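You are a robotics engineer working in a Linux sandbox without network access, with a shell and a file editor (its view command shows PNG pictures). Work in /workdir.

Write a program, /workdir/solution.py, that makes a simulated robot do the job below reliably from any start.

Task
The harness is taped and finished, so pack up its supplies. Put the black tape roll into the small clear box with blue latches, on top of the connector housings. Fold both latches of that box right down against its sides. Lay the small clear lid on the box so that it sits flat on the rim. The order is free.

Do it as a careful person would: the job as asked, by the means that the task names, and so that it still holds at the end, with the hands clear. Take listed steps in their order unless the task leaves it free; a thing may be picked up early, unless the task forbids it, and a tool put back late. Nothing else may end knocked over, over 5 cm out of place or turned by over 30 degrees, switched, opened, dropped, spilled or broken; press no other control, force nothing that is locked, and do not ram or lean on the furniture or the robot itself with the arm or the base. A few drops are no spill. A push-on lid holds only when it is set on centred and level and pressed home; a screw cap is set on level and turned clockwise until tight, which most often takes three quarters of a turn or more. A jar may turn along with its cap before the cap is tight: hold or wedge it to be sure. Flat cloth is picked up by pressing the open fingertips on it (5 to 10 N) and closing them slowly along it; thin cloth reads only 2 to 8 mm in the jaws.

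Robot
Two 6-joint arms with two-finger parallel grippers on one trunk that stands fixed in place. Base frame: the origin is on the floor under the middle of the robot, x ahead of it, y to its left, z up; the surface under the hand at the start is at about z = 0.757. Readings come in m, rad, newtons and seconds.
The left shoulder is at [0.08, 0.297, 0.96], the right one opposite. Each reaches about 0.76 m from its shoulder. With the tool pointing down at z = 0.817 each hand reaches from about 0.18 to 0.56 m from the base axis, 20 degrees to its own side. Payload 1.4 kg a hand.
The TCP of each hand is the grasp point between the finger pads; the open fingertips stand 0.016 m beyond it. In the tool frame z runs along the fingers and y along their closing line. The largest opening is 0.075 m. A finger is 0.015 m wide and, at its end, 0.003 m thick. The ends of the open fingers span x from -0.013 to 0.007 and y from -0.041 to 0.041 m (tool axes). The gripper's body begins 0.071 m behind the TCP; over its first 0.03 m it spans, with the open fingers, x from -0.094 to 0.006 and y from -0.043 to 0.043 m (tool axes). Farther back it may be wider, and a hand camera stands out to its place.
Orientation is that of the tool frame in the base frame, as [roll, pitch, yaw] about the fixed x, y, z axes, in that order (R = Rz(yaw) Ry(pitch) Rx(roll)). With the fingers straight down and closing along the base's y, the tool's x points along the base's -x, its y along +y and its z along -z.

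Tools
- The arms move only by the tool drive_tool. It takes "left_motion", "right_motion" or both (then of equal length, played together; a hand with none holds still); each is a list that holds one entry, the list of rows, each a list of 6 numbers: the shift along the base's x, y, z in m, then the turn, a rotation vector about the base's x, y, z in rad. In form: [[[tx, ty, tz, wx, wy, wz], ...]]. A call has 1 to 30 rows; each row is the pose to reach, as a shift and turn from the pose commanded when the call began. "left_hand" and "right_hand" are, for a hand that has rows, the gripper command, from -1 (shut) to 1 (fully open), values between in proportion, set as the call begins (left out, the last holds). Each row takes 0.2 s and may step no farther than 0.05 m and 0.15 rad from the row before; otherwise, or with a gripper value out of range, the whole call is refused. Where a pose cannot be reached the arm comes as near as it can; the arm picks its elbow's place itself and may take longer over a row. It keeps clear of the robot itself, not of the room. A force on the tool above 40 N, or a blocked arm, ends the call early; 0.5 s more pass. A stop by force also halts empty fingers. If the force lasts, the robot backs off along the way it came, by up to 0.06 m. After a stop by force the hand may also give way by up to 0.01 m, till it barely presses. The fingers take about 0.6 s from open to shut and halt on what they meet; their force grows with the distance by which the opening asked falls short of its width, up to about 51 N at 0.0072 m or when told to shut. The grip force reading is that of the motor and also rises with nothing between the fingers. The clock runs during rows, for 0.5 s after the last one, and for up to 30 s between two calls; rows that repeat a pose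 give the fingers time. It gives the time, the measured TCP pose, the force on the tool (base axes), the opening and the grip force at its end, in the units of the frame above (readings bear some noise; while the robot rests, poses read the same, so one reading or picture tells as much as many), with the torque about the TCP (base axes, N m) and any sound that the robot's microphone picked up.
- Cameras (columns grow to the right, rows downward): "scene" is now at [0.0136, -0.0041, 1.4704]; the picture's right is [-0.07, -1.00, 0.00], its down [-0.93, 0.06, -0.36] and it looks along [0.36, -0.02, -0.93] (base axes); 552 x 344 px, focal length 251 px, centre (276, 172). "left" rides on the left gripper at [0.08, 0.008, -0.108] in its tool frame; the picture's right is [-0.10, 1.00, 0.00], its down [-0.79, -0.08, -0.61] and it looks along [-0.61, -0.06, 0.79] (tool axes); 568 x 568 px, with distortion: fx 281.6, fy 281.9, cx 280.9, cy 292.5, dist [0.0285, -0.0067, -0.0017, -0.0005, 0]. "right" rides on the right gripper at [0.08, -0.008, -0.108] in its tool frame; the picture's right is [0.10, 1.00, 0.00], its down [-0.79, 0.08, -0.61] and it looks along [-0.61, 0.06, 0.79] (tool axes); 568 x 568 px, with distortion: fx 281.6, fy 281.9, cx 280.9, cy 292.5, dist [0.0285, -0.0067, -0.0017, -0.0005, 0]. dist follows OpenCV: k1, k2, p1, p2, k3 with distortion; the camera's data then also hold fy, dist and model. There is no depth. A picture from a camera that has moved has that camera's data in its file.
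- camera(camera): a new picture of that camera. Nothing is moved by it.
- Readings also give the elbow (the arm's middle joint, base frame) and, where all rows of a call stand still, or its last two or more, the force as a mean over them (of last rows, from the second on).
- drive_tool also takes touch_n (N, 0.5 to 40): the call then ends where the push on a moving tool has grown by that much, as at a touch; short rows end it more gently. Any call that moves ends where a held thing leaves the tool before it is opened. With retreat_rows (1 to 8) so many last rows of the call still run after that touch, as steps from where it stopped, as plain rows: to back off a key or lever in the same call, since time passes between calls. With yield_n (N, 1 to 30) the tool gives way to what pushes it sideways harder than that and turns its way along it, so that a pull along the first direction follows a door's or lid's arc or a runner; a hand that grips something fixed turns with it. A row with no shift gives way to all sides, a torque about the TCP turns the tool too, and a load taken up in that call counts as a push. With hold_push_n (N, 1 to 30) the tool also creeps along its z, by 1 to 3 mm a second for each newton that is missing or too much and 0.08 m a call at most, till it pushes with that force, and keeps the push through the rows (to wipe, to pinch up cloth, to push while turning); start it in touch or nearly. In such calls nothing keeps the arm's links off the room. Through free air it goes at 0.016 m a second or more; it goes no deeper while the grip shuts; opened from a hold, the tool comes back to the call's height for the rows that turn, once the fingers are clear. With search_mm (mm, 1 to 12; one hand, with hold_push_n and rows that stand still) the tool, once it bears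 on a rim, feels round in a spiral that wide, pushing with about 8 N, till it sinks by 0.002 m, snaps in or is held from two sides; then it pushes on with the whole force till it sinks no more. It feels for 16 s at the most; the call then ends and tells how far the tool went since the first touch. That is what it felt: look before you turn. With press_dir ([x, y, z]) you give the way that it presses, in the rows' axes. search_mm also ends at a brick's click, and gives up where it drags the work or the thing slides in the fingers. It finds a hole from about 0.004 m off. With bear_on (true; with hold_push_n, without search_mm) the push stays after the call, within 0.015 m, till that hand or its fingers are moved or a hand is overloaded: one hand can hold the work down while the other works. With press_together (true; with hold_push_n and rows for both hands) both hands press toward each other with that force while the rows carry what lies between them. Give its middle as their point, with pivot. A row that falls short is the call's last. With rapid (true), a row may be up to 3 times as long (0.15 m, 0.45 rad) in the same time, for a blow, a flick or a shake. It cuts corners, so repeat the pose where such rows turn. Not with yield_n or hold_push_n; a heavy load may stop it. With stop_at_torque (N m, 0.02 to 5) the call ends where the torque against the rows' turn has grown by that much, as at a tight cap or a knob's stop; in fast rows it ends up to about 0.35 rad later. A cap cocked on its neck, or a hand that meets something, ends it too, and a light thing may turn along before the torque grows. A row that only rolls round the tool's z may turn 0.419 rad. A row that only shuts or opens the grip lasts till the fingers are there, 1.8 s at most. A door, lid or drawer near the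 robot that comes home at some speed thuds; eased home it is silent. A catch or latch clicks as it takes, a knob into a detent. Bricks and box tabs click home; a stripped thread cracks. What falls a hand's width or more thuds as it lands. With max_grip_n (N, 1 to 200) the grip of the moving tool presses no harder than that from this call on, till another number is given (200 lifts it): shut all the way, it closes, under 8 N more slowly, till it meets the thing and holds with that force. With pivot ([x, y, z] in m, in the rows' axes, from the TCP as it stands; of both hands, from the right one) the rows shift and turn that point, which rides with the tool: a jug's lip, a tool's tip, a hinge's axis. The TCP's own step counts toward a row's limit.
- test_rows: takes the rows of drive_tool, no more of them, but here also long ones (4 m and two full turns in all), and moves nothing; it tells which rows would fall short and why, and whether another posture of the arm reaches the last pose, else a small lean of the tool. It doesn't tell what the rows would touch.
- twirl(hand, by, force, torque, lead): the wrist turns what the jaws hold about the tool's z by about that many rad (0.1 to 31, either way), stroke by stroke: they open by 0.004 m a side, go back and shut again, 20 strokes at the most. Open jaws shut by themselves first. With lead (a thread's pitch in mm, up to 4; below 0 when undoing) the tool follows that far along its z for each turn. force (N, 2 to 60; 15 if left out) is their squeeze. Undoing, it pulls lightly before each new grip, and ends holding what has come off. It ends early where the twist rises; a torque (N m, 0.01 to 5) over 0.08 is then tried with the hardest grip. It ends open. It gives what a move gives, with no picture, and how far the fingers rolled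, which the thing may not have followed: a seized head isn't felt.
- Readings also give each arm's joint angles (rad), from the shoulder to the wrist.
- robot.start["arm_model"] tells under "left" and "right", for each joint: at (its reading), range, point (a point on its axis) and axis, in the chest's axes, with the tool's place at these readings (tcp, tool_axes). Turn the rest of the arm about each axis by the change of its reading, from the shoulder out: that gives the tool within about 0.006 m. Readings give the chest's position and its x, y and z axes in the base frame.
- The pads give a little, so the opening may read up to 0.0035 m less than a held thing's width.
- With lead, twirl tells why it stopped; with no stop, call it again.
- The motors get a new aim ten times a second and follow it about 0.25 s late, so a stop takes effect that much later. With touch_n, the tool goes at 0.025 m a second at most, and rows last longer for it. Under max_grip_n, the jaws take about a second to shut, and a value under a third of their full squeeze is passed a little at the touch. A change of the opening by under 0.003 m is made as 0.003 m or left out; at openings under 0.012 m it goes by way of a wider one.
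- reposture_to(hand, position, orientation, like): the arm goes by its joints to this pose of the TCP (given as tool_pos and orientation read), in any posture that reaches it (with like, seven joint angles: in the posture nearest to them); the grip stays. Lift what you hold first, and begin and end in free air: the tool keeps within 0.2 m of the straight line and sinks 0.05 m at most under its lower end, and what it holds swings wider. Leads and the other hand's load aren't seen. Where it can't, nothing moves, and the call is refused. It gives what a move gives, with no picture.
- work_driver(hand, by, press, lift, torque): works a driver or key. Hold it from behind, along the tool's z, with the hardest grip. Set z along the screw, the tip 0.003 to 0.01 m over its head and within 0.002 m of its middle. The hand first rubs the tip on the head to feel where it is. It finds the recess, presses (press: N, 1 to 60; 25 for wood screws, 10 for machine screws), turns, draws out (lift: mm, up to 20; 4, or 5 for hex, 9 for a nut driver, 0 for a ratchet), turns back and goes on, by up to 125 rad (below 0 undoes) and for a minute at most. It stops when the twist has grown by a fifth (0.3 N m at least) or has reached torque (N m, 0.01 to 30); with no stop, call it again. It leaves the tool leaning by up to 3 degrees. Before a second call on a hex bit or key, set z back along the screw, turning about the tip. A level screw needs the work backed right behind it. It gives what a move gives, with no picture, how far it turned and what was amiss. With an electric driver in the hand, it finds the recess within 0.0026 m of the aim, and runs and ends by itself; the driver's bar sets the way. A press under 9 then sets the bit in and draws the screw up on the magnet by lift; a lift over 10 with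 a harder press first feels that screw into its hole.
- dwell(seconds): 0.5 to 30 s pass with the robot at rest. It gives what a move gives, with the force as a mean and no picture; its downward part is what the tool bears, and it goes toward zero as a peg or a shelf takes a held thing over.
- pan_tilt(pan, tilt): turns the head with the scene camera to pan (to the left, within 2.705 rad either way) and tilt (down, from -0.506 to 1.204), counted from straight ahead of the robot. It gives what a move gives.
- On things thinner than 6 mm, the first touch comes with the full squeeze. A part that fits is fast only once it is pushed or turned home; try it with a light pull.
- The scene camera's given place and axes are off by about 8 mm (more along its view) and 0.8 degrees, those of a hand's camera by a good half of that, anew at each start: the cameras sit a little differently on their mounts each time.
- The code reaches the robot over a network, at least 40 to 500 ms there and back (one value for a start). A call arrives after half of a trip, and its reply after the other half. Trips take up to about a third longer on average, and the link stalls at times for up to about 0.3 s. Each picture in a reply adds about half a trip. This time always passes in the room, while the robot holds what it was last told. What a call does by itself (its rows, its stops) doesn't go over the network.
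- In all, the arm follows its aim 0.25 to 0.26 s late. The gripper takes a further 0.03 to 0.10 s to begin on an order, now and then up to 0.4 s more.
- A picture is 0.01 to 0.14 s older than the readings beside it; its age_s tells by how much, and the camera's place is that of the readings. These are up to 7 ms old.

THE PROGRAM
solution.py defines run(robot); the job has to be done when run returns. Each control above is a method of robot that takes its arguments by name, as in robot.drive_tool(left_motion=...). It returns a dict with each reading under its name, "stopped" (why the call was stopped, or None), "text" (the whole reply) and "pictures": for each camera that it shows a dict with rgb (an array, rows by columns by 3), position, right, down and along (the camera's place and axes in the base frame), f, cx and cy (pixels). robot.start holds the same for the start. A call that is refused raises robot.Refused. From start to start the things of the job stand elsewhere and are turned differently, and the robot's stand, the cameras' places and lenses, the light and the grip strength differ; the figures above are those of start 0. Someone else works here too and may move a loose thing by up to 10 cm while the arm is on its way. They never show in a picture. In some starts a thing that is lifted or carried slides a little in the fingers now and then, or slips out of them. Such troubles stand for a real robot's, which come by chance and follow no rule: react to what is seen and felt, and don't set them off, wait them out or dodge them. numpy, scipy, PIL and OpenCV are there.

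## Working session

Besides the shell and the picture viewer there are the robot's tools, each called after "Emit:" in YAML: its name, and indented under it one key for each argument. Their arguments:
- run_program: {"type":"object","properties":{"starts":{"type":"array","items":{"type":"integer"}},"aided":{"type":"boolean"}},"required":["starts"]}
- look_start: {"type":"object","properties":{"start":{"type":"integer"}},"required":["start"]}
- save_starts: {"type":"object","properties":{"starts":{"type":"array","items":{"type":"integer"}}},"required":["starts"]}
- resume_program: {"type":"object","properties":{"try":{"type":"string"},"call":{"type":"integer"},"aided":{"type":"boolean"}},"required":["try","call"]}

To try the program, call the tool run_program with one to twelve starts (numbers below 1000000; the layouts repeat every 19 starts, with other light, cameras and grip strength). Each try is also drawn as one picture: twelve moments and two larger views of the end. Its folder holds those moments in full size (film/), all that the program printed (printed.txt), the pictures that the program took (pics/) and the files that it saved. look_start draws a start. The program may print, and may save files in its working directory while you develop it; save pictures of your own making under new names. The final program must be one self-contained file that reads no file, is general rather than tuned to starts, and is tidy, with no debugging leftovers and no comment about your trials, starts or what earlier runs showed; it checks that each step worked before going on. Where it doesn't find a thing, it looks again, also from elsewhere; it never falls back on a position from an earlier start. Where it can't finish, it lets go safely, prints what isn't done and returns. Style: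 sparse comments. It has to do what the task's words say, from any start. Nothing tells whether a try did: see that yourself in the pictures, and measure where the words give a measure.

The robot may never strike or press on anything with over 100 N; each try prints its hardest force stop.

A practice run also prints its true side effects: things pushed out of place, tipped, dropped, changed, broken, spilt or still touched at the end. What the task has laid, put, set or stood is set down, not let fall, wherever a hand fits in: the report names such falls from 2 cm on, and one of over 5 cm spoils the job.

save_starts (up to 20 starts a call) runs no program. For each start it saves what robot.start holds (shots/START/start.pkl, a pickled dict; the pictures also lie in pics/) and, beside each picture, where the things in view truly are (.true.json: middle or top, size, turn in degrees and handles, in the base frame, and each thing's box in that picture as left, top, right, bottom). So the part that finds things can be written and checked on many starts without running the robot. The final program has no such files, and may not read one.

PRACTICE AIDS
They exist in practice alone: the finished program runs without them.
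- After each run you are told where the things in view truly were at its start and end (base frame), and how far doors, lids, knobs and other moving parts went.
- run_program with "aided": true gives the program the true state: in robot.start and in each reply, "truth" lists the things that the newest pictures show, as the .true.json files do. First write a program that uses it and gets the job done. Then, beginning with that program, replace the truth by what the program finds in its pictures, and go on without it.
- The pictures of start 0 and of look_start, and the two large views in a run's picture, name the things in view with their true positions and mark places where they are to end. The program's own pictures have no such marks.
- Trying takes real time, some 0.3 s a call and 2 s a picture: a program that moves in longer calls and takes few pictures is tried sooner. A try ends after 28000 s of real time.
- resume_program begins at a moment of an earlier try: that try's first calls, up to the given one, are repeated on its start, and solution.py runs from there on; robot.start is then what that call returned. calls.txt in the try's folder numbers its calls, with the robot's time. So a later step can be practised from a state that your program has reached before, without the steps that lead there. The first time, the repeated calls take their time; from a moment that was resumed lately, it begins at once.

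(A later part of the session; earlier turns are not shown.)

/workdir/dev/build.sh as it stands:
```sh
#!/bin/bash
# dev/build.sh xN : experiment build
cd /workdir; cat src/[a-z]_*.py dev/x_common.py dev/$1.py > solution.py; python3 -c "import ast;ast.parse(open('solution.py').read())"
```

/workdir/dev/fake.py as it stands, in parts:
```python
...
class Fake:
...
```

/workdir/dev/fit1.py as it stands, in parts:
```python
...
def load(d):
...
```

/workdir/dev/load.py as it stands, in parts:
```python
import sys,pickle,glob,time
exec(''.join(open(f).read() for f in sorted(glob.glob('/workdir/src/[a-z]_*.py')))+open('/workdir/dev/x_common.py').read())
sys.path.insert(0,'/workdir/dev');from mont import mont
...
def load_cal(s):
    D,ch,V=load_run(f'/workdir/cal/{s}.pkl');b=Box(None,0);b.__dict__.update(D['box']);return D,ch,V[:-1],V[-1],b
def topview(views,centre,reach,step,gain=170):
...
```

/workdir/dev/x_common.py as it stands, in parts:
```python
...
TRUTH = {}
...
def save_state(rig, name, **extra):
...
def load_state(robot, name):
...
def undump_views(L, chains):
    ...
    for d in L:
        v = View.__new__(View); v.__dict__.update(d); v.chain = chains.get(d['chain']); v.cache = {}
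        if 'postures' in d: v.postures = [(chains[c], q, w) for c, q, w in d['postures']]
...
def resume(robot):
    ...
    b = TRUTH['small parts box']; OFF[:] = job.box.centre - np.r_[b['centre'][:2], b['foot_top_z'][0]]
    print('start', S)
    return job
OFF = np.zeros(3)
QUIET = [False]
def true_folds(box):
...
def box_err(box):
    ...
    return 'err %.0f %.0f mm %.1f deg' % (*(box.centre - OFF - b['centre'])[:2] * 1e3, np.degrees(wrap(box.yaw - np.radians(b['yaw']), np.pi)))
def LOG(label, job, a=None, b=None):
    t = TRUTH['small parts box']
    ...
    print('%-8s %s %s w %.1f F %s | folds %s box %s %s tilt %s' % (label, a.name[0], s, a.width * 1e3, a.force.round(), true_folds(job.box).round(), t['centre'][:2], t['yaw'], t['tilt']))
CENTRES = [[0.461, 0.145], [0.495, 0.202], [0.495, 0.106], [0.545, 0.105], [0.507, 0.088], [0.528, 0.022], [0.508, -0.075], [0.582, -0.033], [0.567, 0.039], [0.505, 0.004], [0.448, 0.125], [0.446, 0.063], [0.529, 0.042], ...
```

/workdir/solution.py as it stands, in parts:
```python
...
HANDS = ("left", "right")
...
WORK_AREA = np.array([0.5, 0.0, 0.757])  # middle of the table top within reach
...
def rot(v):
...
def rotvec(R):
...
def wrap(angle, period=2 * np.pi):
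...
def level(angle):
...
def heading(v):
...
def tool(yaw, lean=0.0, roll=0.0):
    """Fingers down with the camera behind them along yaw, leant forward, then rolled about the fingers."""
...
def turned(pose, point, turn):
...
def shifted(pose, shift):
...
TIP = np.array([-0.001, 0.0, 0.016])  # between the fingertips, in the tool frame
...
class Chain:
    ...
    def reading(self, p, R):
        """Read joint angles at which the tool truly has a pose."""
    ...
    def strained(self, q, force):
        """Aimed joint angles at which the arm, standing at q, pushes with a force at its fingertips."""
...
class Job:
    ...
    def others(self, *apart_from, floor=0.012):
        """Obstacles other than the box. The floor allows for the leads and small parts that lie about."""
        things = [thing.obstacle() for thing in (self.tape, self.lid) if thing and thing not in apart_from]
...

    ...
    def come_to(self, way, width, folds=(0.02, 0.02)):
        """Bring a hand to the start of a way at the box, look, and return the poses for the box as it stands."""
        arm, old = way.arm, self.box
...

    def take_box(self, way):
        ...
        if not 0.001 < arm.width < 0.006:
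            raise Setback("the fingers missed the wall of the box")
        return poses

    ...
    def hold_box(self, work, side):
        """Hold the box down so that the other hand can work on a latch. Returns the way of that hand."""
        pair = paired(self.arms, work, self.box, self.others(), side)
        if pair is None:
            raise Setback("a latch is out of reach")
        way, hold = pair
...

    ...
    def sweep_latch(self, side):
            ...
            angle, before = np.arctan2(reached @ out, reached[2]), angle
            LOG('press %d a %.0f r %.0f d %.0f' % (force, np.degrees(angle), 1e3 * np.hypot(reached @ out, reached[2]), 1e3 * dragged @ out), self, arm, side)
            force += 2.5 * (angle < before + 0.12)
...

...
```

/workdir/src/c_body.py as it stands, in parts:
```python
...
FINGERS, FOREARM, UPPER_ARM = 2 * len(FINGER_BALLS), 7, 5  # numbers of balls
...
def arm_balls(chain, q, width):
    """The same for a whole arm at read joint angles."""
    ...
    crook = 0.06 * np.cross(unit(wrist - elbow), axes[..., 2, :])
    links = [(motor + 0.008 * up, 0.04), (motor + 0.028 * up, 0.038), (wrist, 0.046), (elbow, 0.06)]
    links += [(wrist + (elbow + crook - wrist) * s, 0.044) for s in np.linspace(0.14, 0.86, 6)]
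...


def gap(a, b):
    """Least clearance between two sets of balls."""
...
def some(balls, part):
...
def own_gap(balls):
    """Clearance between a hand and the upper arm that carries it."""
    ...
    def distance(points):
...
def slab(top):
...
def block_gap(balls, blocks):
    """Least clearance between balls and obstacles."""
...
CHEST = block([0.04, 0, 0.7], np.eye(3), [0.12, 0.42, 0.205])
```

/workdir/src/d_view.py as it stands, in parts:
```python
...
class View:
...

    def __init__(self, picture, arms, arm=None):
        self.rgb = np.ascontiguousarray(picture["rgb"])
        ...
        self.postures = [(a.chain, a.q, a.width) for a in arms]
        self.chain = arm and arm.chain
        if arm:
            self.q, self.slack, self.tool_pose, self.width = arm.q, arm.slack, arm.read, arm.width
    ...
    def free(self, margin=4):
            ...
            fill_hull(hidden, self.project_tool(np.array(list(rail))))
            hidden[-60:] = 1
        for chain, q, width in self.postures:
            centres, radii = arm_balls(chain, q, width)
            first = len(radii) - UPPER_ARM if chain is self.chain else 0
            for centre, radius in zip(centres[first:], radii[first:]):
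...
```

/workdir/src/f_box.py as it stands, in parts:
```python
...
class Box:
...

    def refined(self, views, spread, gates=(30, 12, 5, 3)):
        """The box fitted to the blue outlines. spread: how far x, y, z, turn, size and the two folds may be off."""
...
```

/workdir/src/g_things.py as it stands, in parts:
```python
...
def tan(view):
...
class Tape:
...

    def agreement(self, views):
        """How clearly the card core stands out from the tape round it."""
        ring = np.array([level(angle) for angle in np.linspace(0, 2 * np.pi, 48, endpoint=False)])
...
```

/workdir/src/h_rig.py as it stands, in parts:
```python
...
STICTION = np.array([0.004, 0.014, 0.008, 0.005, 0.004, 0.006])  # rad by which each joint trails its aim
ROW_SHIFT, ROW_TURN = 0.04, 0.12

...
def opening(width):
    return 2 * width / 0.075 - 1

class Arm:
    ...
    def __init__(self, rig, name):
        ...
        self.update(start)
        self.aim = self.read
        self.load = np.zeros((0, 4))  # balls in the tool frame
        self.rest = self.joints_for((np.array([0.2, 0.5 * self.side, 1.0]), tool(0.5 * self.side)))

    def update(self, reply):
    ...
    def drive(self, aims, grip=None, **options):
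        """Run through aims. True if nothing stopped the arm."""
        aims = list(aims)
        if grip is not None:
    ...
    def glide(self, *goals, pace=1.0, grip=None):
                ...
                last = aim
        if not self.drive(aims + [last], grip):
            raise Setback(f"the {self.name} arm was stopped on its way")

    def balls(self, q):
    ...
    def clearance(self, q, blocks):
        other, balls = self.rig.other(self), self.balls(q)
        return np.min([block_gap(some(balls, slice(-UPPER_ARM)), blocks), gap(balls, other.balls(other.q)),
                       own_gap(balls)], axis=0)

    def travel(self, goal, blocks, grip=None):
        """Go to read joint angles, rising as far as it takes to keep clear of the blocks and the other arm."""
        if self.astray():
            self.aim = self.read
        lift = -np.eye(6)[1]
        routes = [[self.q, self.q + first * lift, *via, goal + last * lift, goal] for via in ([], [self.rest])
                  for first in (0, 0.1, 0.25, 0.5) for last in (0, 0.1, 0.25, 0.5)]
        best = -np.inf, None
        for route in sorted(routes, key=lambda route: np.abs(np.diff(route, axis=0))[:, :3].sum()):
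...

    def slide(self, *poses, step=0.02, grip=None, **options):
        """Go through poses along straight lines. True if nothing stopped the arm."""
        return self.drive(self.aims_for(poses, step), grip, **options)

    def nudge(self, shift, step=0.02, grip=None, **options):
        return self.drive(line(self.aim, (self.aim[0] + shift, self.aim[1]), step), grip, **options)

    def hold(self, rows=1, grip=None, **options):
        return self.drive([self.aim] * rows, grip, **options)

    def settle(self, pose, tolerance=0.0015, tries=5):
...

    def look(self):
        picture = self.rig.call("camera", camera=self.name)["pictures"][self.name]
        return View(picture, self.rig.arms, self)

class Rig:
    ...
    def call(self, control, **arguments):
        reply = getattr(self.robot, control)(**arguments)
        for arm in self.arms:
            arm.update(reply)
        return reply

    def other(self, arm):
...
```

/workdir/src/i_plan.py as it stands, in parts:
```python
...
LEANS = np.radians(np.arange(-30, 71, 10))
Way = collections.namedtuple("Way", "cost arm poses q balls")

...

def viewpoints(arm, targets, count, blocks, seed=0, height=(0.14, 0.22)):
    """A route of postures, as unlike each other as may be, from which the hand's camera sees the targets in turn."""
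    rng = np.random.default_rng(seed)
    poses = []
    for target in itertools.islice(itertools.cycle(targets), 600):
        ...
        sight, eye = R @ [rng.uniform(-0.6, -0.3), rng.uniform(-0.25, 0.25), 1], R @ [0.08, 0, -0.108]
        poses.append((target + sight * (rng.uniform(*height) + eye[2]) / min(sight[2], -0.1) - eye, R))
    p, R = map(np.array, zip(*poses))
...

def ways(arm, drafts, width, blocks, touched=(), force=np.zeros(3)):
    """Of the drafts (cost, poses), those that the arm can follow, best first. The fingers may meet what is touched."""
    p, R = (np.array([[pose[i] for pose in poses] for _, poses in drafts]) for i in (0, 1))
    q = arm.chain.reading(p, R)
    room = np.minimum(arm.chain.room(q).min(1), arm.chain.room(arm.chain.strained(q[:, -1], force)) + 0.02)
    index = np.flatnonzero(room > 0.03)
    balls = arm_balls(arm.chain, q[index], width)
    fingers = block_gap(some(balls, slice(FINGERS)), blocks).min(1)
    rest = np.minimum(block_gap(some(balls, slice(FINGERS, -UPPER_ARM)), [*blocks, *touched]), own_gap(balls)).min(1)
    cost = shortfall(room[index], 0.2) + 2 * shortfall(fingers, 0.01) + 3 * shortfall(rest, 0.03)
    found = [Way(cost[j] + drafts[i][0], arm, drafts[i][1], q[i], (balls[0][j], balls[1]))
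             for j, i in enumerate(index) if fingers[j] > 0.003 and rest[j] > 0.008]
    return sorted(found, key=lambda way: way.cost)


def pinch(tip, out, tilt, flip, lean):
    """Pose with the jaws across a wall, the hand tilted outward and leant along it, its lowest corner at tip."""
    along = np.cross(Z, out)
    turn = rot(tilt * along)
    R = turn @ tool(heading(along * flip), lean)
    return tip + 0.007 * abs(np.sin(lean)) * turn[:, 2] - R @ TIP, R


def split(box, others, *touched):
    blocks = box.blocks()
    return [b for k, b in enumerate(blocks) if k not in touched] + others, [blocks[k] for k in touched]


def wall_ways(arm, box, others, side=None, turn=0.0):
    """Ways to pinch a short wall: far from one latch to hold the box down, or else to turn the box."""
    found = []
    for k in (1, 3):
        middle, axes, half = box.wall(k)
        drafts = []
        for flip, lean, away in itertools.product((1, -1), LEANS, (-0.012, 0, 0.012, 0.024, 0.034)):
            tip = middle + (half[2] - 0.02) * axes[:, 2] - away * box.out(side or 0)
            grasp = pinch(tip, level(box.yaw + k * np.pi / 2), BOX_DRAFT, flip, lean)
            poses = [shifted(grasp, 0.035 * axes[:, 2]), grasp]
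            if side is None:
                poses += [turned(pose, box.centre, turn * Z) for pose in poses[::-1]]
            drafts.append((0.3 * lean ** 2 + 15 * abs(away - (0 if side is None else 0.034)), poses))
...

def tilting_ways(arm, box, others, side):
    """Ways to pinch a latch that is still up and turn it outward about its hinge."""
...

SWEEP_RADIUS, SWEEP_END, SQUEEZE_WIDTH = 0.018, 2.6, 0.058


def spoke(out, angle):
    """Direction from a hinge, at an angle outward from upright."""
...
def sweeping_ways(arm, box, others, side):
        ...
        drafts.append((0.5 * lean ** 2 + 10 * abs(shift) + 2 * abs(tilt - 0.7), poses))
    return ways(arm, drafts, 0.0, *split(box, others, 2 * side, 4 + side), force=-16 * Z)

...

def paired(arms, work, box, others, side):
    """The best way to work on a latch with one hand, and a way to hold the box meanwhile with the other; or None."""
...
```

```bash
cd /workdir; cp -r src /workdir/dev/src_v4; python3 - <<'EOF'
import re
def sub(f,a,b):
    s=open(f).read(); assert s.count(a)==1,(f,a,s.count(a)); open(f,'w').write(s.replace(a,b))
sub('src/c_body.py','(wrist, 0.046)','(wrist, 0.058)')
# views: mask a load
sub('src/d_view.py','def __init__(self, picture, arms, arm=None):','def __init__(self, picture, arms, arm=None, load=()):')
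sub('src/d_view.py','        self.chain = arm and arm.chain\n','        self.chain, self.load = arm and arm.chain, load\n')
sub('src/d_view.py','            hidden[-60:] = 1\n','''            hidden[-60:] = 1
            for ball in self.load:
                fill_hull(hidden, self.project_tool(ball[:3] + ball[3] * BALL))
''')
sub('dev/x_common.py',"v = View.__new__(View); v.__dict__.update(d);","v = View.__new__(View); v.load = (); v.__dict__.update(d);")
f='src/h_rig.py'
sub(f,'''        self.load = np.zeros((0, 4))  # balls in the tool frame
''','''        self.load = np.zeros((0, 4))  # balls in the tool frame
        self.shunned = []  # postures in which a step went wrong
''')
sub(f,'''        return np.min([block_gap(some(balls, slice(-UPPER_ARM)), blocks), gap(balls, other.balls(other.q)),
                       own_gap(balls)], axis=0)''','''        return np.min([block_gap(some(balls, slice(-UPPER_ARM)), blocks), own_gap(balls),
                       gap(balls, other.balls(other.q)), gap(balls, other.balls(other.aimed_joints()))], axis=0)''')
sub(f,'''        """Go to read joint angles, rising as far as it takes to keep clear of the blocks and the other arm."""''','''        """Go to read joint angles, rising and swinging aside to keep clear of the blocks and the other arm."""''')
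sub(f,'''        lift = -np.eye(6)[1]
        routes = [[self.q, self.q + first * lift, *via, goal + last * lift, goal] for via in ([], [self.rest])
                  for first in (0, 0.1, 0.25, 0.5) for last in (0, 0.1, 0.25, 0.5)]
''','''        rise, swing = -np.eye(6)[1], self.side * self.chain.axes[0, 2] * np.eye(6)[0]
        exits = [np.array([up * rise]) for up in (0, 0.05, 0.12, 0.25, 0.5)]
        exits += [np.array([0.1 * rise + first * swing, 0.25 * rise + 0.4 * swing]) for first in (0, 0.15)]
        routes = [[self.q, *self.q + first, *via, *goal + last[::-1], goal]
                  for via in ([], [self.rest]) for first in exits for last in exits]
''')
sub(f,'''    def look(self):
        picture = self.rig.call("camera", camera=self.name)["pictures"][self.name]
        return View(picture, self.rig.arms, self)''','''    def look(self, clear_load=False):
        picture = self.rig.call("camera", camera=self.name)["pictures"][self.name]
        return View(picture, self.rig.arms, self, () if clear_load else self.load)''')
sub(f,'''        reply = getattr(self.robot, control)(**arguments)
''','''        try:
            reply = getattr(self.robot, control)(**arguments)
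        except self.robot.Refused as refusal:
            raise Setback(f"{control} was refused: {refusal}") from refusal
''')
sub(f,'''        """Run through aims. True if nothing stopped the arm."""
''','''        """Run through aims."""
''')
sub(f,'''                self.aim = self.read
                return False
        return True
''','''                self.aim = self.read
                raise Setback(f"the {self.name} arm was stopped: {reply['stopped'] or 'out of reach'}")
''')
sub(f,'''        if not self.drive(aims + [last], grip):
            raise Setback(f"the {self.name} arm was stopped on its way")
''','''        self.drive(aims + [last], grip)
''')
sub(f,'''        """Go through poses along straight lines. True if nothing stopped the arm."""
        return self.drive(self.aims_for(poses, step), grip, **options)

    def nudge(self, shift, step=0.02, grip=None, **options):
        return self.drive(line(self.aim, (self.aim[0] + shift, self.aim[1]), step), grip, **options)

    def hold(self, rows=1, grip=None, **options):
        return self.drive([self.aim] * rows, grip, **options)
''','''        """Go through poses along straight lines."""
        self.drive(self.aims_for(poses, step))

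    def shut(self, force):
        self.drive([self.aim] * 7, -1, max_grip_n=force)

    def open(self, width):
        self.drive([self.aim] * 3, opening(min(width, WIDEST)))

    def relax(self):
        self.push(self.q, np.zeros(3))
''')
sub(f,'def slide(self, *poses, step=0.02, grip=None, **options):','def slide(self, *poses, step=0.02):')
sub(f,'    return 2 * width / 0.075 - 1','    return 2 * width / WIDEST - 1')
sub(f,'ROW_SHIFT, ROW_TURN = 0.04, 0.12','ROW_SHIFT, ROW_TURN, WIDEST = 0.04, 0.12, 0.075')
f='src/f_box.py'
sub(f,'''    def refined(self, views, spread, gates''','''    def fits(self, views):
        score, seen = np.transpose([self.agreement(views, side) for side in (0, 1)])
        return score.sum() > 100 + 0.15 * seen.sum() and (score > -100 - 0.2 * seen).all()

    def with_fold(self, side, fold):
        return Box(self.centre, self.yaw, self.scale, np.where(np.arange(2) == side, fold, self.folded))

    def refined(self, views, spread, gates''')
s=open('src/i_plan.py').read()
head=s[:s.index('def ways(')]
head=head.replace('"cost arm poses q balls"','"cost arm poses width q balls aimed"').replace('def viewpoints(arm, targets, count, blocks, seed=0, height=(0.14, 0.22)):','def viewpoints(arm, targets, count, blocks, rng):').replace('    rng = np.random.default_rng(seed)\n','').replace('rng.uniform(*height)','rng.uniform(0.14, 0.22)')
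open('src/i_plan.py','w').write(head+'''def ways(arm, drafts, width, blocks, touched=(), force=np.zeros(3)):
    """Of the drafts (cost, poses), those that the arm can follow, best first. The fingers may meet what is touched."""
    p, R = (np.array([[pose[i] for pose in poses] for _, poses in drafts]) for i in (0, 1))
    q = arm.chain.reading(p, R)
    aimed = arm.chain.strained(q, force)
    room = np.minimum(arm.chain.room(q), arm.chain.room(aimed) + 0.02).min(1)
    index = np.flatnonzero(room > 0.03)
    balls, aimed = (arm_balls(arm.chain, angles[index], width) for angles in (q, aimed))
    fingers = block_gap(some(balls, slice(FINGERS)), blocks).min(1)
    rest = np.minimum(block_gap(some(balls, slice(FINGERS, -UPPER_ARM)), [*blocks, *touched]), own_gap(balls)).min(1)
    cost = shortfall(room[index], 0.2) + 2 * shortfall(fingers, 0.01) + 3 * shortfall(rest, 0.03)
    cost += sum(0.6 * shortfall(np.linalg.norm(q[index, 0] - posture, axis=-1), 0.6) for posture in arm.shunned)
    found = [Way(cost[j] + drafts[i][0], arm, drafts[i][1], width, q[i], (balls[0][j], balls[1]), aimed[0][j])
             for j, i in enumerate(index) if fingers[j] > 0.003 and rest[j] > 0.008]
    return ranked(found)


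def ranked(found):
    return sorted(found, key=lambda way: way.cost)


def pinch(tip, out, tilt, flip, lean):
    """Pose with the jaws across a wall, the hand tilted outward and leant along it, its lowest corner at tip."""
    along = np.cross(Z, out)
    turn = rot(tilt * along)
    R = turn @ tool(heading(along * flip), lean)
    return tip + 0.007 * abs(np.sin(lean)) * turn[:, 2] - R @ TIP, R


def split(box, others, *touched):
    blocks = box.blocks()
    return [b for k, b in enumerate(blocks) if k not in touched] + others, [blocks[k] for k in touched]


def following(pose, old, new):
    """A pose at a box, carried along to the box's new place."""
    return turned(shifted(pose, new.centre - old.centre), new.centre, wrap(new.yaw - old.yaw, np.pi) * Z)


# ---------------------------------------------------------------- poses for the box and its latches

HOLD_DOWN, SWEEP_RADIUS, SWEEP_END = 11, 0.018, 2.6
TILTED, SWEPT, FOLDED = 0.75, 2.3, 3.0  # folds from which a latch counts as past each stage


def wall_pinches(box, k, offsets):
    middle, axes, half = box.wall(k)
    for flip, lean, (cost, offset) in itertools.product((1, -1), LEANS, offsets):
        tip = middle + (half[2] - 0.02) * axes[:, 2] + offset
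        grasp = pinch(tip, level(box.yaw + k * np.pi / 2), BOX_DRAFT, flip, lean)
        yield cost + 0.3 * lean ** 2, [shifted(grasp, 0.035 * axes[:, 2]), grasp]


def holding_ways(arm, box, others, side):
    """Ways to hold the box down by a short wall, far from one latch."""
    offsets = [(15 * (0.034 - away), -away * box.out(side)) for away in (-0.012, 0, 0.012, 0.024, 0.034)]
    return ranked(way for k in (1, 3) for way in
                  ways(arm, list(wall_pinches(box, k, offsets)), 0.024, *split(box, others, k), -HOLD_DOWN * Z))


def moving_ways(arm, box, others, goal):
    """Ways to slide the box by a short wall to where the goal box stands."""
    found = []
    for k in (1, 3):
        drafts = [(cost, poses + [following(pose, box, goal) for pose in poses[::-1]])
                  for cost, poses in wall_pinches(box, k, [(15 * abs(d), d * box.out(0)) for d in (-0.015, 0, 0.015)])]
        found += [way for way in ways(arm, drafts, 0.024, others)
                  if block_gap(way.balls, split(box, [], k)[0])[:2].min() > 0.006]
    return ranked(found)


'''+s[s.index('def tilting_ways('):s.index('SWEEP_RADIUS, SWEEP_END, SQ')]+s[s.index('def spoke('):s.index('def paired(')].replace('SQUEEZE_WIDTH','0.058').replace('force=-16 * Z','-14 * Z')+'''def arm_gap(way, standing, aimed):
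    """Clearance between a way and the other arm. The robot also keeps the arms' aims apart."""
    radii = way.balls[1]
    return np.min([gap((mine, radii), (theirs, radii)) for path, theirs in
                   ((way.balls[0], standing), (way.balls[0], aimed), (way.aimed[1:-1], aimed)) for mine in path], axis=0)


def paired(arms, work, box, others, side):
    """Cost and ways of working on a latch with one hand while the other holds the box."""
    best = np.inf, None, None
    for worker, holder in (arms, arms[::-1]):
        found = work(worker, box, others, side)[:30]
        holds = holding_ways(holder, box, others, side) if found else []
        if not holds:
            continue
        standing, aimed, costs = map(np.array, zip(*[(way.balls[0][-1], way.aimed[-1], way.cost) for way in holds]))
        for way in found:
            if way.cost + costs[0] > best[0]:
                break
            gaps = arm_gap(way, standing, aimed)
            total = np.where(gaps > 0.012, way.cost + costs + 3 * shortfall(gaps, 0.04), np.inf)
            if total.min() < best[0]:
                best = total.min(), way, holds[total.argmin()]
    return best


def latch_cost(arms, box, others, side):
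    """How awkward the rest of the work on a latch is."""
    fold, hanging = box.folded[side], box.with_fold(side, SWEEP_END)
    cost = min([way.cost for arm in arms for way in squeezing_ways(arm, hanging, others, side)], default=np.inf)
    if fold < TILTED and cost < np.inf:
        cost += paired(arms, tilting_ways, box, others, side)[0]
    if fold < SWEPT and cost < np.inf:
        cost += paired(arms, sweeping_ways, box.with_fold(side, max(fold, 1.0)), others, side)[0]
    return cost


def handiest_turn(arms, box, others, side):
    """The turn of the box, if any, that brings a latch within easy reach."""
    corners = np.array(list(itertools.product((-1, 0, 1), (-1, 0, 1), [1]))) * np.r_[BOX_HALF, 0.016]
    best = latch_cost(arms, box, others, side), 0.0
    for turn in np.outer((0.25, 0.4, 0.55, 0.75, 1.0, 1.3), (1, -1)).ravel():
        swept = np.concatenate([box.centre + corners @ rot((box.yaw + t) * Z).T for t in np.linspace(0, turn, 6)[1:]])
        cost = 2 + 3 * abs(turn) + 3 * (min(distance(swept).min() for distance in others) < 0.003)
        if cost < best[0]:
            cost += latch_cost(arms, Box(box.centre, box.yaw + turn, box.scale, box.folded), others, side)
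            best = min(best, (cost, turn), key=lambda option: option[0])
    return best[1]


# ---------------------------------------------------------------- poses for the tape and the lid

LID_DEPTH, LID_SKIRT, LID_SLOPE, LID_OVERSHOOT = 0.009, 0.005, 0.09, 0.008


def tape_taking_ways(arm, tape, blocks):
    """Ways to take the roll across its width or, where there is no room for that, by its wall."""
    wall, found = tape.scale * (TAPE_RADIUS + CORE_RADIUS) / 2 - 0.002, []
    for cost, offset, depth, width in ((0, 0, 0.013, WIDEST), (1.5, wall, 0.01, 0.042), (1.5, -wall, 0.01, 0.042)):
        drafts = []
        for yaw, lean in itertools.product(np.arange(32) * np.pi / 16, LEANS):
            out = level(yaw - np.pi / 2)
            tip = tape.top + offset * out - depth * Z + depth / 2 * np.tan(lean - 0.35) * level(yaw)
            grasp = pinch(tip, out, 0, 1, lean)
            drafts.append((cost + 0.5 * (lean - 0.15) ** 2, [shifted(grasp, 0.03 * Z), grasp]))
        found += ways(arm, drafts, width, blocks)
    return ranked(found)


def tape_putting_ways(arm, tape, grasp, width, box, others):
    goal = box.centre + (HOUSINGS + TAPE_HEIGHT * tape.scale) * Z
    drafts = []
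    for turn in np.arange(24) * np.pi / 12:
        pose = turned(shifted(grasp, goal - tape.top), goal, turn * Z)
        drafts.append((0.05 * abs(wrap(turn)), [shifted(pose, (BOX_HEIGHT - HOUSINGS + 0.015) * Z), pose]))
    return ways(arm, drafts, width, box.blocks()[:-1] + others)


def lid_taking_ways(arm, lid, blocks):
    """Ways to pinch the raised edge of the lid."""
    drafts, up = [], lid.axes[:, 2]
    for k, flip, lean, shift in itertools.product(range(4), (1, -1), LEANS, (-0.02, 0, 0.02)):
        out = level(k * np.pi / 2)
        tip = (LID_HALF[k % 2] - LID_RIB / 2) * out + shift * np.cross(Z, out) + (LID_HEIGHT - LID_DEPTH) * Z
        p, R = pinch(tip, out, 0, flip, lean)
        grasp = lid.centre + lid.axes @ p, lid.axes @ R
        drafts.append((0.4 * (k % 2) + 25 * abs(shift) + 0.5 * (lean - 0.15) ** 2, [shifted(grasp, 0.03 * up), grasp]))
    return ways(arm, drafts, 0.026, blocks, [lid.obstacle()])


def lid_putting_ways(arm, lid, grasp, width, box, others):
    """Ways to hook a corner of the lid over the rim and draw it home while it comes level."""
    held = (tip_of(grasp) - lid.centre) @ lid.axes
    k = np.abs(held[:2] / LID_HALF).argmax()
    seat, drafts = box.centre + (box.scale * BOX_HEIGHT - LID_SKIRT) * Z, []
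    for half_turn, sideways in itertools.product((0, np.pi), (1, -1)):
        axes = rot((box.yaw + half_turn) * Z)
        far = -np.sign(held[k]) * axes[:, k] + sideways * axes[:, 1 - k]
        corner = seat + axes @ (far @ axes * np.r_[LID_HALF, 0]) + LID_SKIRT * Z
        home = turned(shifted(grasp, seat - lid.centre), seat, rotvec(axes @ lid.axes.T))
        poses = [shifted(turned(home, corner, slope * LID_SLOPE * np.cross(Z, far)), beyond * LID_OVERSHOOT * far + up * Z)
                 for slope, beyond, up in ((1, 1, 0.03), (1, 1, 0), (1, -0.5, 0), (0, -1, -0.002), (0, -1, 0.03))]
        drafts.append((0.05 * apart(grasp, home)[1], poses))
    return ways(arm, drafts, width, others, box.blocks())


def best_taking(takings, putting):
    """The way of taking a thing that goes best with a way of putting it down, or None."""
    least, best = np.inf, None
    for way in ranked(takings)[:150]:
        if way.cost > least:
            break
        cost = way.cost + min((put.cost for put in putting(way)), default=np.inf)
        if cost < least:
            least, best = cost, way
    return best
''')
f='src/g_things.py'
sub(f,'''    def agreement(self, views):
        """How clearly the card core''','''    def balls(self):
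        middles = [self.top - 0.009 * Z + 0.021 * self.scale * level(k * np.pi / 5) for k in range(10)]
        return np.c_[middles, np.full(10, 0.014)]

    def agreement(self, views):
        """How clearly the card core''')
sub(f,'''    def agreement(self, views):
        """How clearly the tint''','''    def balls(self):
        places = np.array(list(itertools.product(np.linspace(-1, 1, 5), np.linspace(-1, 1, 6), [1])))
        middles = self.centre + places * np.r_[LID_HALF - 0.008, LID_HEIGHT / 2] @ self.axes.T
        return np.c_[middles, np.full(len(places), 0.014)]

    def agreement(self, views):
        """How clearly the tint''')
EOF
cat > src/j_job.py <<'EOF'


# ---------------------------------------------------------------- the job

Carried = collections.namedtuple("Carried", "arm thing grasp width hover")


class Job:
    def __init__(self, robot):
        self.rig = Rig(robot)
        self.arms = self.rig.arms
        self.rng = np.random.default_rng(0)
        self.table = WORK_AREA[2]
        self.box = self.home = self.tape = self.lid = self.tester = None
        self.holder = self.carried = self.way = None
        self.seated = False

    def others(self, apart_from=None, floor=0.012):
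        """Obstacles other than the box. The floor allows for the leads and small parts that lie about."""
        absent = (None, apart_from, self.carried and self.carried.thing)
        things = [thing.obstacle() for thing in (self.tape, self.lid) if thing not in absent]
        return [slab(self.table + floor), CHEST, self.tester, *things]

    def everything(self, apart_from=None, floor=0.012):
        return self.others(apart_from, floor) + self.box.blocks()

    def understand(self, views):
        self.box = spot_box(views, self.table).refined(views, [0.01, 0.01, 0.003, 0.1, 0.01, 0.05, 0.05])
        self.home = self.box
        self.tape = spot_tape(views, np.r_[0.53, -0.1, self.table + TAPE_HEIGHT], 0.4).refined(views)
        known = [self.box.obstacle(), self.tape.obstacle()]
        self.tester = find_tester(views, self.table, known)
        self.lid = spot_lid(views, np.r_[0.45, -0.1, self.table], 0.36, known + [self.tester]).refined(views)

    def park(self, arm):
        if np.abs(arm.q - arm.rest).max() > 0.1:
            arm.travel(arm.rest, self.everything())

    def go_to(self, way):
        arm, other = way.arm, self.rig.other(way.arm)
        self.way = way
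        if other is not self.holder:
            self.park(other)
        arm.travel(way.q[0], self.everything(), None if self.carried else opening(way.width))

    def check_box(self, view, folds=(0.02, 0.02)):
        box = self.box.refined([view], [0.004, 0.004, 0.0005, 0.03, 0.001, *folds])
        LOG('check', self, view, box)
        if not box.fits([view]):
            raise Setback("the box is not as it was expected")
        self.box = box

    def come_to(self, way, folds=(0.02, 0.02)):
        """Bring a hand to the start of a way at the box, look, and return the poses for the box as it stands."""
        old = self.box
        self.go_to(way)
        self.check_box(way.arm.look(self.carried and self.carried.thing is self.lid), folds)
        if np.linalg.norm(self.box.centre - old.centre) > 0.015:
            raise Setback("the box has moved")
        poses = [following(pose, old, self.box) for pose in way.poses]
        way.arm.settle(poses[0], 0.003)
        return poses

    # ------------------------------------------------------------ the box and its latches

    def take_box(self, way):
        arm, poses = way.arm, self.come_to(way)
        arm.slide(poses[1], step=0.01)
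        arm.settle(poses[1], 0.002, 2)
        self.holder = arm
        arm.shut(30)
        LOG('took', self, arm)
        if not 0.001 < arm.width < 0.006:
            raise Setback("the fingers missed the wall of the box")
        return poses

    def leave_box(self):
        if self.holder:
            arm, self.holder = self.holder, None
            arm.relax()
            arm.open(0.024)
            arm.slide(shifted(arm.pose, 0.04 * Z))

    def move_box(self, centre, yaw):
        self.leave_box()
        goal = Box(np.r_[centre[:2], self.box.centre[2]], yaw, self.box.scale, self.box.folded)
        found = ranked(way for arm in self.arms for way in moving_ways(arm, self.box, self.others(), goal))
        if not found:
            raise Setback("the box cannot be turned")
        arm, grasp = found[0].arm, self.take_box(found[0])[1]
        box = self.box
        stages = [Box(box.centre + s * (goal.centre - box.centre), box.yaw + s * wrap(yaw - box.yaw, np.pi), box.scale,
                      box.folded) for s in np.linspace(0.2, 1, 5)]
        arm.slide(*[following(grasp, box, stage) for stage in stages], step=0.004)
        self.box = stages[-1]
        self.leave_box()
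        self.check_box(arm.look())

    def hold_box(self, work, side):
        """Hold the box down so that the other hand can work on a latch. Returns the way of that hand."""
        cost, way, hold = paired(self.arms, work, self.box, self.others(), side)
        if self.holder:
            standing, aimed = (self.holder.balls(q)[0] for q in (self.holder.q, self.holder.aimed_joints()))
            for option in work(self.rig.other(self.holder), self.box, self.others(), side):
                if option.cost < cost + 1 and arm_gap(option, standing, aimed) > 0.02:
                    return option
        if way is None:
            raise Setback("a latch is out of reach")
        self.leave_box()
        old = self.box
        self.take_box(hold)
        hold.arm.push(hold.arm.q, -HOLD_DOWN * Z)
        LOG('held', self, hold.arm)
        return way._replace(poses=[following(pose, old, self.box) for pose in way.poses])

    def tilt_latch(self, side):
        way = self.hold_box(tilting_ways, side)
        arm = way.arm
        _, *arc, clear = self.come_to(way)
        arm.slide(arc[0], step=0.01)
        arm.settle(arc[0], 0.002, 3)
        arm.shut(30)
        LOG('pinched', self, arm, side)
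        if not 0.003 < arm.width < 0.014:
            raise Setback("the fingers missed a latch")
        arm.slide(*arc[1:], step=0.005)
        LOG('tilted', self, arm, side)
        across = arm.pose[1][:, 1]
        self.box = self.box.with_fold(side, np.arctan(-across[2] / (across @ self.box.out(side))))
        arm.relax()
        arm.open(way.width)
        arm.slide(clear, shifted(clear, 0.02 * Z))
        self.check_latch(arm, side, TILTED)

    def sweep_latch(self, side):
        way = self.hold_box(sweeping_ways, side)
        arm, holder = way.arm, self.holder
        _, first, _, last, clear = self.come_to(way)
        out, held_at = self.box.out(side), holder.tip
        hub = shifted(last, -SWEEP_RADIUS * spoke(out, SWEEP_END))
        arm.slide(first, step=0.01)
        arm.settle(first, 0.002, 3)
        angle, force = self.box.folded[side] - 0.5, 2.5
        while angle < SWEEP_END - 0.15 and force < 23:
            dragged = (holder.tip - held_at) * [1, 1, 0]
            goal = shifted(hub, dragged + SWEEP_RADIUS * spoke(out, min(angle + 0.35, SWEEP_END)))
            arm.push(arm.chain.reading(*goal), force * spoke(out, 0.75 * angle + 0.625 * np.pi))
            reached = arm.tip - tip_of(hub) - (holder.tip - held_at) * [1, 1, 0]
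            angle, before = np.arctan2(reached @ out, reached[2]), angle
            LOG('press %d a %.0f r %.0f d %.0f' % (force, np.degrees(angle), 1e3 * np.hypot(reached @ out, reached[2]), 1e3 * dragged @ out), self, arm, side)
            force += 2.5 * (angle < before + 0.12)
        self.box = self.box.with_fold(side, angle)
        arm.relax()
        arm.slide(shifted(arm.pose, clear[0] - last[0]), shifted(clear, 0.03 * Z))
        self.check_latch(arm, side, SWEPT)

    def squeeze_latch(self, side):
        self.leave_box()
        found = [way for arm in self.arms for way in squeezing_ways(arm, self.box, self.others(), side)[:1]]
        if not found:
            raise Setback("a latch is out of reach")
        way = min(found, key=lambda way: way.cost + 0.3 * np.abs(way.q[0] - way.arm.q).max())
        arm = way.arm
        over, grasp = self.come_to(way)
        arm.slide(grasp, step=0.01)
        arm.settle(grasp, 0.002, 3)
        arm.shut(50)
        LOG('shut', self, arm, side)
        if not 0.009 < arm.width < 0.0145:
            raise Setback("a latch was not squeezed flat")
        self.box = self.box.with_fold(side, np.pi)
        arm.open(0.04)
        arm.slide(over)
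        self.check_latch(arm, side, FOLDED - 0.1)
        self.box = self.box.with_fold(side, np.pi)

    def check_latch(self, arm, side, fold):
        self.check_box(arm.look(), 0.02 + 0.2 * np.eye(2)[side])
        if self.box.folded[side] < fold:
            raise Setback("a latch did not go far enough")

    def fold_latches(self):
        while sides := [side for side in (0, 1) if self.box.folded[side] < FOLDED]:
            side = min(sides, key=lambda side: latch_cost(self.arms, self.box, self.others(), side))
            if turn := handiest_turn(self.arms, self.box, self.others(), side):
                self.move_box(self.box.centre, self.box.yaw + turn)
            for stage, fold in ((self.tilt_latch, TILTED), (self.sweep_latch, SWEPT), (self.squeeze_latch, np.inf)):
                if self.box.folded[side] < fold:
                    stage(side)
        if abs(wrap(self.box.yaw - self.home.yaw, np.pi)) > 0.25 or np.linalg.norm(self.box.centre - self.home.centre) > 0.025:
            self.move_box(self.home.centre, self.home.yaw)

    # ------------------------------------------------------------ the tape and the lid

    def reach_for(self, thing, taking_ways, putting_ways):
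        """Bring a hand over a thing. Returns its way and what it sees from there."""
        way = best_taking((way for arm in self.arms for way in taking_ways(arm, thing, self.everything(thing, -0.005))),
                          lambda way: putting_ways(way.arm, thing, way.poses[1], way.width, self.box, self.others(thing)))
        if way is None:
            raise Setback("a thing is out of reach")
        self.go_to(way)
        return way, way.arm.look()

    def pick_up(self, thing, way, poses, force, widths):
        arm, (over, grasp) = way.arm, poses
        arm.settle(over, 0.002)
        arm.slide(between(over, grasp, 0.45), step=0.008)
        arm.settle(between(over, grasp, 0.45), 0.002, 3)
        arm.slide(grasp, step=0.008)
        arm.settle(grasp, 0.0015, 3)
        arm.shut(force)
        LOG('grasped', self, arm)
        if not widths[0] < arm.width < widths[1]:
            raise Setback("the fingers missed what they were to take")
        p, R = arm.pose
        p = p + (tip_of(grasp) - arm.tip) @ R[:, 1] * R[:, 1]  # the jaws centre the thing between them
        balls = thing.balls()
        arm.load = np.c_[(balls[:, :3] - p) @ R, balls[:, 3]]
        self.carried = Carried(arm, thing, (p, grasp[1]), way.width, arm.joints_for(over, -0.1))
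        arm.slide(over, step=0.008)

    def carry_to_box(self, putting_ways):
        arm, thing, grasp, width, _ = self.carried
        found = putting_ways(arm, thing, grasp, width, self.box, self.others())
        if not found:
            raise Setback("the box is out of reach")
        return arm, self.come_to(found[0])

    def release(self):
        arm, width, self.carried = self.carried.arm, self.carried.width, None
        arm.load = np.zeros((0, 4))
        arm.open(width)
        arm.slide(shifted(arm.pose, 0.02 * Z), step=0.008)

    def pack_tape(self):
        if not self.carried:
            old = self.tape
            way, view = self.reach_for(old, tape_taking_ways, tape_putting_ways)
            self.tape = old.refined([view], (0.002, 0.002, 0, 0))
            LOG('tape', self, view, old)
            if self.tape.agreement([view]) < 0.06:
                raise Setback("the tape has moved")
            self.pick_up(self.tape, way, [shifted(pose, self.tape.top - old.top) for pose in way.poses], 25,
                         (0.048, 0.072) if way.width == WIDEST else (0.007, 0.026))
        arm, (over, down) = self.carry_to_box(tape_putting_ways)
        arm.slide(shifted(down, 0.012 * Z), step=0.015)
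        arm.slide(shifted(down, -0.003 * Z), step=0.004)
        LOG('lowered', self, arm)
        self.release()
        arm.slide(over)
        view = arm.look()
        middle = self.box.centre + (HOUSINGS + TAPE_HEIGHT * self.tape.scale) * Z
        self.tape = spot_tape([view], middle, 0.06)
        LOG('tape', self, view, self.tape)
        if not self.tape_packed():
            raise Setback("the tape is not in the box")

    def tape_packed(self):
        return self.tape and self.box.obstacle()(self.tape.top) < -0.012

    def lay_lid(self):
        if not self.carried:
            old = self.lid
            way, view = self.reach_for(old, lid_taking_ways, lid_putting_ways)
            self.lid = old.refined([view])
            LOG('lid', self, view, old)
            self.lid = old
            self.pick_up(self.lid, way, way.poses, 25, (0.002, 0.009))
        arm, (_, hooked, drawn, home, _) = self.carry_to_box(lid_putting_ways)
        LOG('over', self, arm)
        arm.slide(hooked, step=0.005)
        LOG('hooked', self, arm)
        arm.slide(drawn, step=0.002)
        LOG('drawn', self, arm)
        arm.slide(home, step=0.002)
        LOG('home', self, arm)
        self.release()
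        LOG('released', self, arm)
EOF
python3 - <<'EOF'
s=open('/workdir/dev/x_common.py').read()
a=s.index('def LOG(');b=s.index('CENTRES = ')
s=s[:a]+'''def rel(name):
    b, t = TRUTH['small parts box'], TRUTH[name]
    d = (np.array(t['centre']) - b['centre']) @ rot(np.radians(b['yaw']) * Z) * 1e3
    return '%s %.0f %.0f z %.0f yaw %.0f tilt %s' % (name[-4:], d[0], d[1], 1e3 * (t['centre'][2] - TABLE0[0]), wrap(t['yaw'] - b['yaw'], 180), t['tilt'])
TABLE0 = [0]
def LOG(label, job, a=None, b=None):
    t = TRUTH['small parts box']
    if label == 'check':
        print('%-8s %s -> %s folds %s true %s agree %s box %s %s' % (label, box_err(job.box), box_err(b), np.degrees(b.folded).round(), true_folds(b).round(), [tuple(int(x) for x in b.agreement([a], s)) for s in (0, 1)], t['centre'][:2], t['yaw']))
        return
    if label == 'tape':
        c = np.array(TRUTH['insulating tape']['centre']) + OFF
        print('tape', *[x and (((x.top - c) * 1e3).round(), round(float(x.agreement([a])), 3)) for x in (b, job.tape)], rel('insulating tape'))
        return
    if label == 'lid':
        T = TRUTH['small box lid']; c = np.array(T['centre']) + OFF
        print('lid', *[x and (((x.centre - c) * 1e3).round(), round(float(np.degrees(wrap(heading(x.axes[:, 0]) - np.radians(T['yaw']), np.pi / 2))), 1), (x.agreement([a]) * 1e3).round()) for x in (b, job.lid)])
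        return
    if QUIET[0] and label.split()[0] in ('press', 'pinched', 'took', 'held', 'tilted'):
        print('%-8s %s w %.1f' % (label, a.name[0], a.width * 1e3)); return
    a.look(); t = TRUTH['small parts box']
    s = ''
    if b is not None:
        p, R = a.pose; d = (p + R @ TIP - job.box.hinge(b)) * 1e3
        s = 'tip %.0f %.0f folds %s' % (d @ job.box.out(b), d[2], true_folds(job.box).round())
    elif label in ('grasped', 'lowered', 'over', 'hooked', 'drawn', 'home', 'released'):
        s = 'tipz %.1f ' % (1e3 * (a.tip[2] - job.table)) + rel('small box lid' if job.tape_packed() else 'insulating tape')
    print('%-8s %s %s w %.1f F %s | box %s %s tilt %s' % (label, a.name[0], s, a.width * 1e3, a.force.round(), t['centre'][:2], t['yaw'], t['tilt']))
def snapshot(job, name):
    d = {k: (type(v).__name__, v.__dict__) if isinstance(v, (Box, Tape, Lid)) else v for k, v in job.__dict__.items() if k in ('box', 'home', 'tape', 'lid', 'table', 'seated')}
    save_state(job.rig, name + '.pkl', job=d, off=OFF, table0=TABLE0[0], S=getattr(job, 'S', None), tester=job.tester.__closure__ and [c.cell_contents for c in job.tester.__closure__])
    print('SNAPSHOT', name, 'after', job.rig.ncalls, 'calls')
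def restore(robot, path):
    rig, D = load_state(robot, path)
    job = Job(robot); job.rig, job.arms = rig, rig.arms
    for k, v in D['job'].items():
        if isinstance(v, tuple):
            o = globals()[v[0]].__new__(globals()[v[0]]); o.__dict__.update(v[1]); v = o
        setattr(job, k, v)
    job.tester = find_tester([], job.table, [slab(0)])
    for c, v in zip(job.tester.__closure__, D['tester']): c.cell_contents = v
    OFF[:] = D['off']; TABLE0[0] = D['table0']
    return job
'''+s[b:]
s=s.replace("    print('start', S)","    TABLE0[0] = b['foot_top_z'][0]\n    print('start', S)")
open('/workdir/dev/x_common.py','w').write(s)
EOF
cat > dev/x7.py <<'EOF'


def run(robot):
    job = resume(robot); QUIET[0] = True
    try:
        job.fold_latches(); snapshot(job, 'latched')
        job.pack_tape(); snapshot(job, 'packed')
        job.lay_lid(); snapshot(job, 'laid')
    except Setback as e:
        print('SETBACK', e)
    job.leave_box()
    for arm in job.arms: job.park(arm)
EOF
cat > dev/dry.py <<'EOF'
import sys
exec(open('/workdir/solution.py').read()); exec(open('/workdir/dev/fake.py').read())
LOG=snapshot=lambda *a,**k:None
_travel=Arm.travel;_glide=Arm.glide
def travel(s,goal,blocks,grip=None):
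    def glide(*g,**k):
        path=joint_path([s.q,*g],0.03);c=s.clearance(path,blocks);OUT.append('%s%.0f'%(s.name[0],c.min()*1e3)) if c.min()<0.006 else 0;_glide(s,*g,**k)
    s.glide=glide
    try:_travel(s,goal,blocks,grip)
    finally: del s.glide
Arm.travel=travel
_go=Job.go_to
def go(s,way): OUT.append('%s:%s%.1f'%(sys._getframe(2).f_code.co_name[:5],way.arm.name[0],way.cost));_go(s,way)
Job.go_to=go
def shut(s,f):
    n=sys._getframe(1).f_code.co_name
    s.width=s.rig.robot.w[s.name]=dict(take_box=0.0025,tilt_latch=0.008,squeeze_latch=0.0127).get(n) or np.mean(sys._getframe(1).f_locals['widths'])
Arm.shut=shut
_res=resume;keep=Box.refined,Box.fits,Tape.refined,Tape.agreement,spot_tape,Lid.refined
def resume(r):
    global spot_tape
    Box.refined,Box.fits,Tape.refined,Tape.agreement,spot_tape,Lid.refined=keep
    j=_res(r);Box.refined=Tape.refined=Lid.refined=lambda s,*a:s;Box.fits=Tape.agreement=lambda *a:1;spot_tape=lambda v,m,r:Tape(m);return j
for s in map(int,sys.argv[1:]):
    r=Fake(s); r.S=s; D=pickle.load(open(f'/workdir/cal/{s}.pkl','rb'));OUT=[]
    for h,a in zip(HANDS,D['arms']): r.pose[h]=a[1]
    r.start.update(r.reply()); t=time.time()
    run(r); print(*OUT,'calls',r.n,'%.0fs'%(time.time()-t))
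EOF
export OMP_NUM_THREADS=1 OPENBLAS_NUM_THREADS=1; bash dev/build.sh x7; python3 --version; (python3 dev/dry.py $(seq 0 9) > dev/o0.txt 2>&1 &  python3 dev/dry.py $(seq 10 18) > dev/o17.txt 2>&1; wait); cat dev/o0.txt dev/o17.txt | sed 's/take_/T/g;s/tilt_/t/g;s/sweep/w/g;s/squee/q/g;s/reach/R/g;s/carry/C/g;s/://g'
```

```text
Python 3.13.15
start 0
Tr0.2 tl0.3 wl0.1 ql0.0 r0 Tr0.8 tl0.8 wl0.5 l4 ql0.0 r-6 pack_r0.1 Cr0.1 lay_ll0.0 Cl0.1 calls 166 15s
start 1
Tl0.2 tr1.2 wr0.5 ql0.0 l3 Tl0.0 Tl0.0 tr0.3 wr0.5 qr0.2 l-2 Tl0.0 pack_l2.9 Cl1.4 l-2 lay_ll0.0 Cl0.1 calls 186 11s
start 2
Tr0.2 tl0.3 wl0.1 ql0.0 r0 Tr0.8 tl1.1 wl0.5 ql0.0 r-6 pack_r0.1 Cr0.2 lay_ll0.0 Cl0.1 calls 160 12s
start 3
Tl0.1 tr0.8 wr0.3 ql0.0 Tl0.0 Tl0.2 tr0.3 r5 wr0.5 qr0.2 l-3 Tl0.0 pack_r0.2 Cr0.8 r-2 lay_lr0.4 Cr0.1 calls 194 15s
start 4
Tr0.5 tl0.0 wl0.0 ql0.0 Tl0.4 tr0.3 wr0.1 qr0.1 l-6 pack_l0.2 Cl0.1 lay_lr0.1 Cr0.0 calls 162 10s
start 5
Tl0.5 tr0.4 wr0.0 qr0.0 l3 Tr0.3 tl0.2 wl0.1 ql0.1 r-4 pack_r0.2 Cr0.3 lay_ll0.0 Cl0.1 calls 160 13s
start 6
SETBACK a pose is out of the left arm's R
Tl0.6 tr0.3 wr0.0 qr0.0 l5 Tr0.0 tl0.4 wl0.7 l-6 r-2 calls 102 12s
start 7
Tl0.2 tr1.2 wr0.5 qr0.1 l-8 Tr0.0 Tl0.8 tr1.5 wr0.3 r5 qr0.1 l-21 Tr0.0 pack_r0.2 Cr0.4 lay_lr0.2 Cr0.0 calls 189 14s
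start 8
Tr0.1 tl0.2 wl0.0 qr0.1 Tr0.0 Tl0.2 tr1.1 wr0.2 r5 qr0.1 l-3 Tr0.0 pack_r0.1 Cr0.4 lay_lr0.1 Cr0.0 calls 188 12s
start 9
Tl0.5 tr0.0 wr0.0 qr0.0 l4 Tr0.4 tl0.2 wl0.1 ql0.1 r-7 pack_r0.0 Cr0.2 lay_lr0.0 Cr0.0 calls 160 12s
start 10
Tr0.2 tl0.3 wl0.0 ql0.0 r-4 Tl0.5 tr0.1 wr0.0 ql0.0 l-2 pack_r0.2 Cr0.2 lay_ll0.0 Cl0.0 calls 166 12s
start 11
Tl0.1 tr0.9 wr0.1 ql0.0 Tl0.0 Tr0.0 tl0.3 wl0.1 ql0.0 r-3 Tl0.0 pack_r0.0 Cr0.0 lay_lr0.0 Cr0.1 calls 186 11s
start 12
Tr0.5 tl0.0 wl0.0 ql0.0 Tl0.2 tr0.9 wr0.1 qr0.1 l-6 pack_r1.6 Cr0.1 r-2 lay_ll0.0 Cl0.1 calls 159 10s
start 13
Tr0.5 tl0.1 wl0.1 ql0.0 r-5 Tl0.5 tr0.4 wr0.0 ql0.0 l3 pack_r2.9 Cr1.0 r-2 lay_ll0.1 Cl0.0 calls 161 15s
start 14
Tr0.4 tl0.6 Tl0.0 r-38 wr0.0 ql0.1 Tr0.4 tl0.9 wl0.9 ql0.1 r-11 pack_r0.3 Cr0.1 lay_ll0.0 Cl0.2 calls 176 10s
start 15
Tr0.2 tl0.9 wl0.2 ql0.0 Tr0.2 tl1.0 wl0.9 ql0.1 r-2 pack_r0.1 Cr0.0 lay_ll0.0 Cl0.1 calls 164 13s
start 16
Tr0.5 tl0.0 wl0.0 ql0.0 Tl0.4 tr0.3 wr0.0 qr0.1 pack_r0.1 Cr0.0 lay_ll0.0 Cl0.0 calls 156 13s
start 17
Tr0.0 tl0.3 wl0.2 ql0.0 r-2 Tl0.2 tr0.5 wr0.0 qr0.0 pack_r0.0 Cr0.1 lay_ll0.0 Cl0.1 calls 161 14s
start 18
Tl0.2 tr0.0 wr0.0 qr0.0 Tr0.2 tl0.3 wl0.1 ql0.1 r-2 pack_r0.0 Cr0.0 lay_lr0.0 Cr0.0 calls 161 11s
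```

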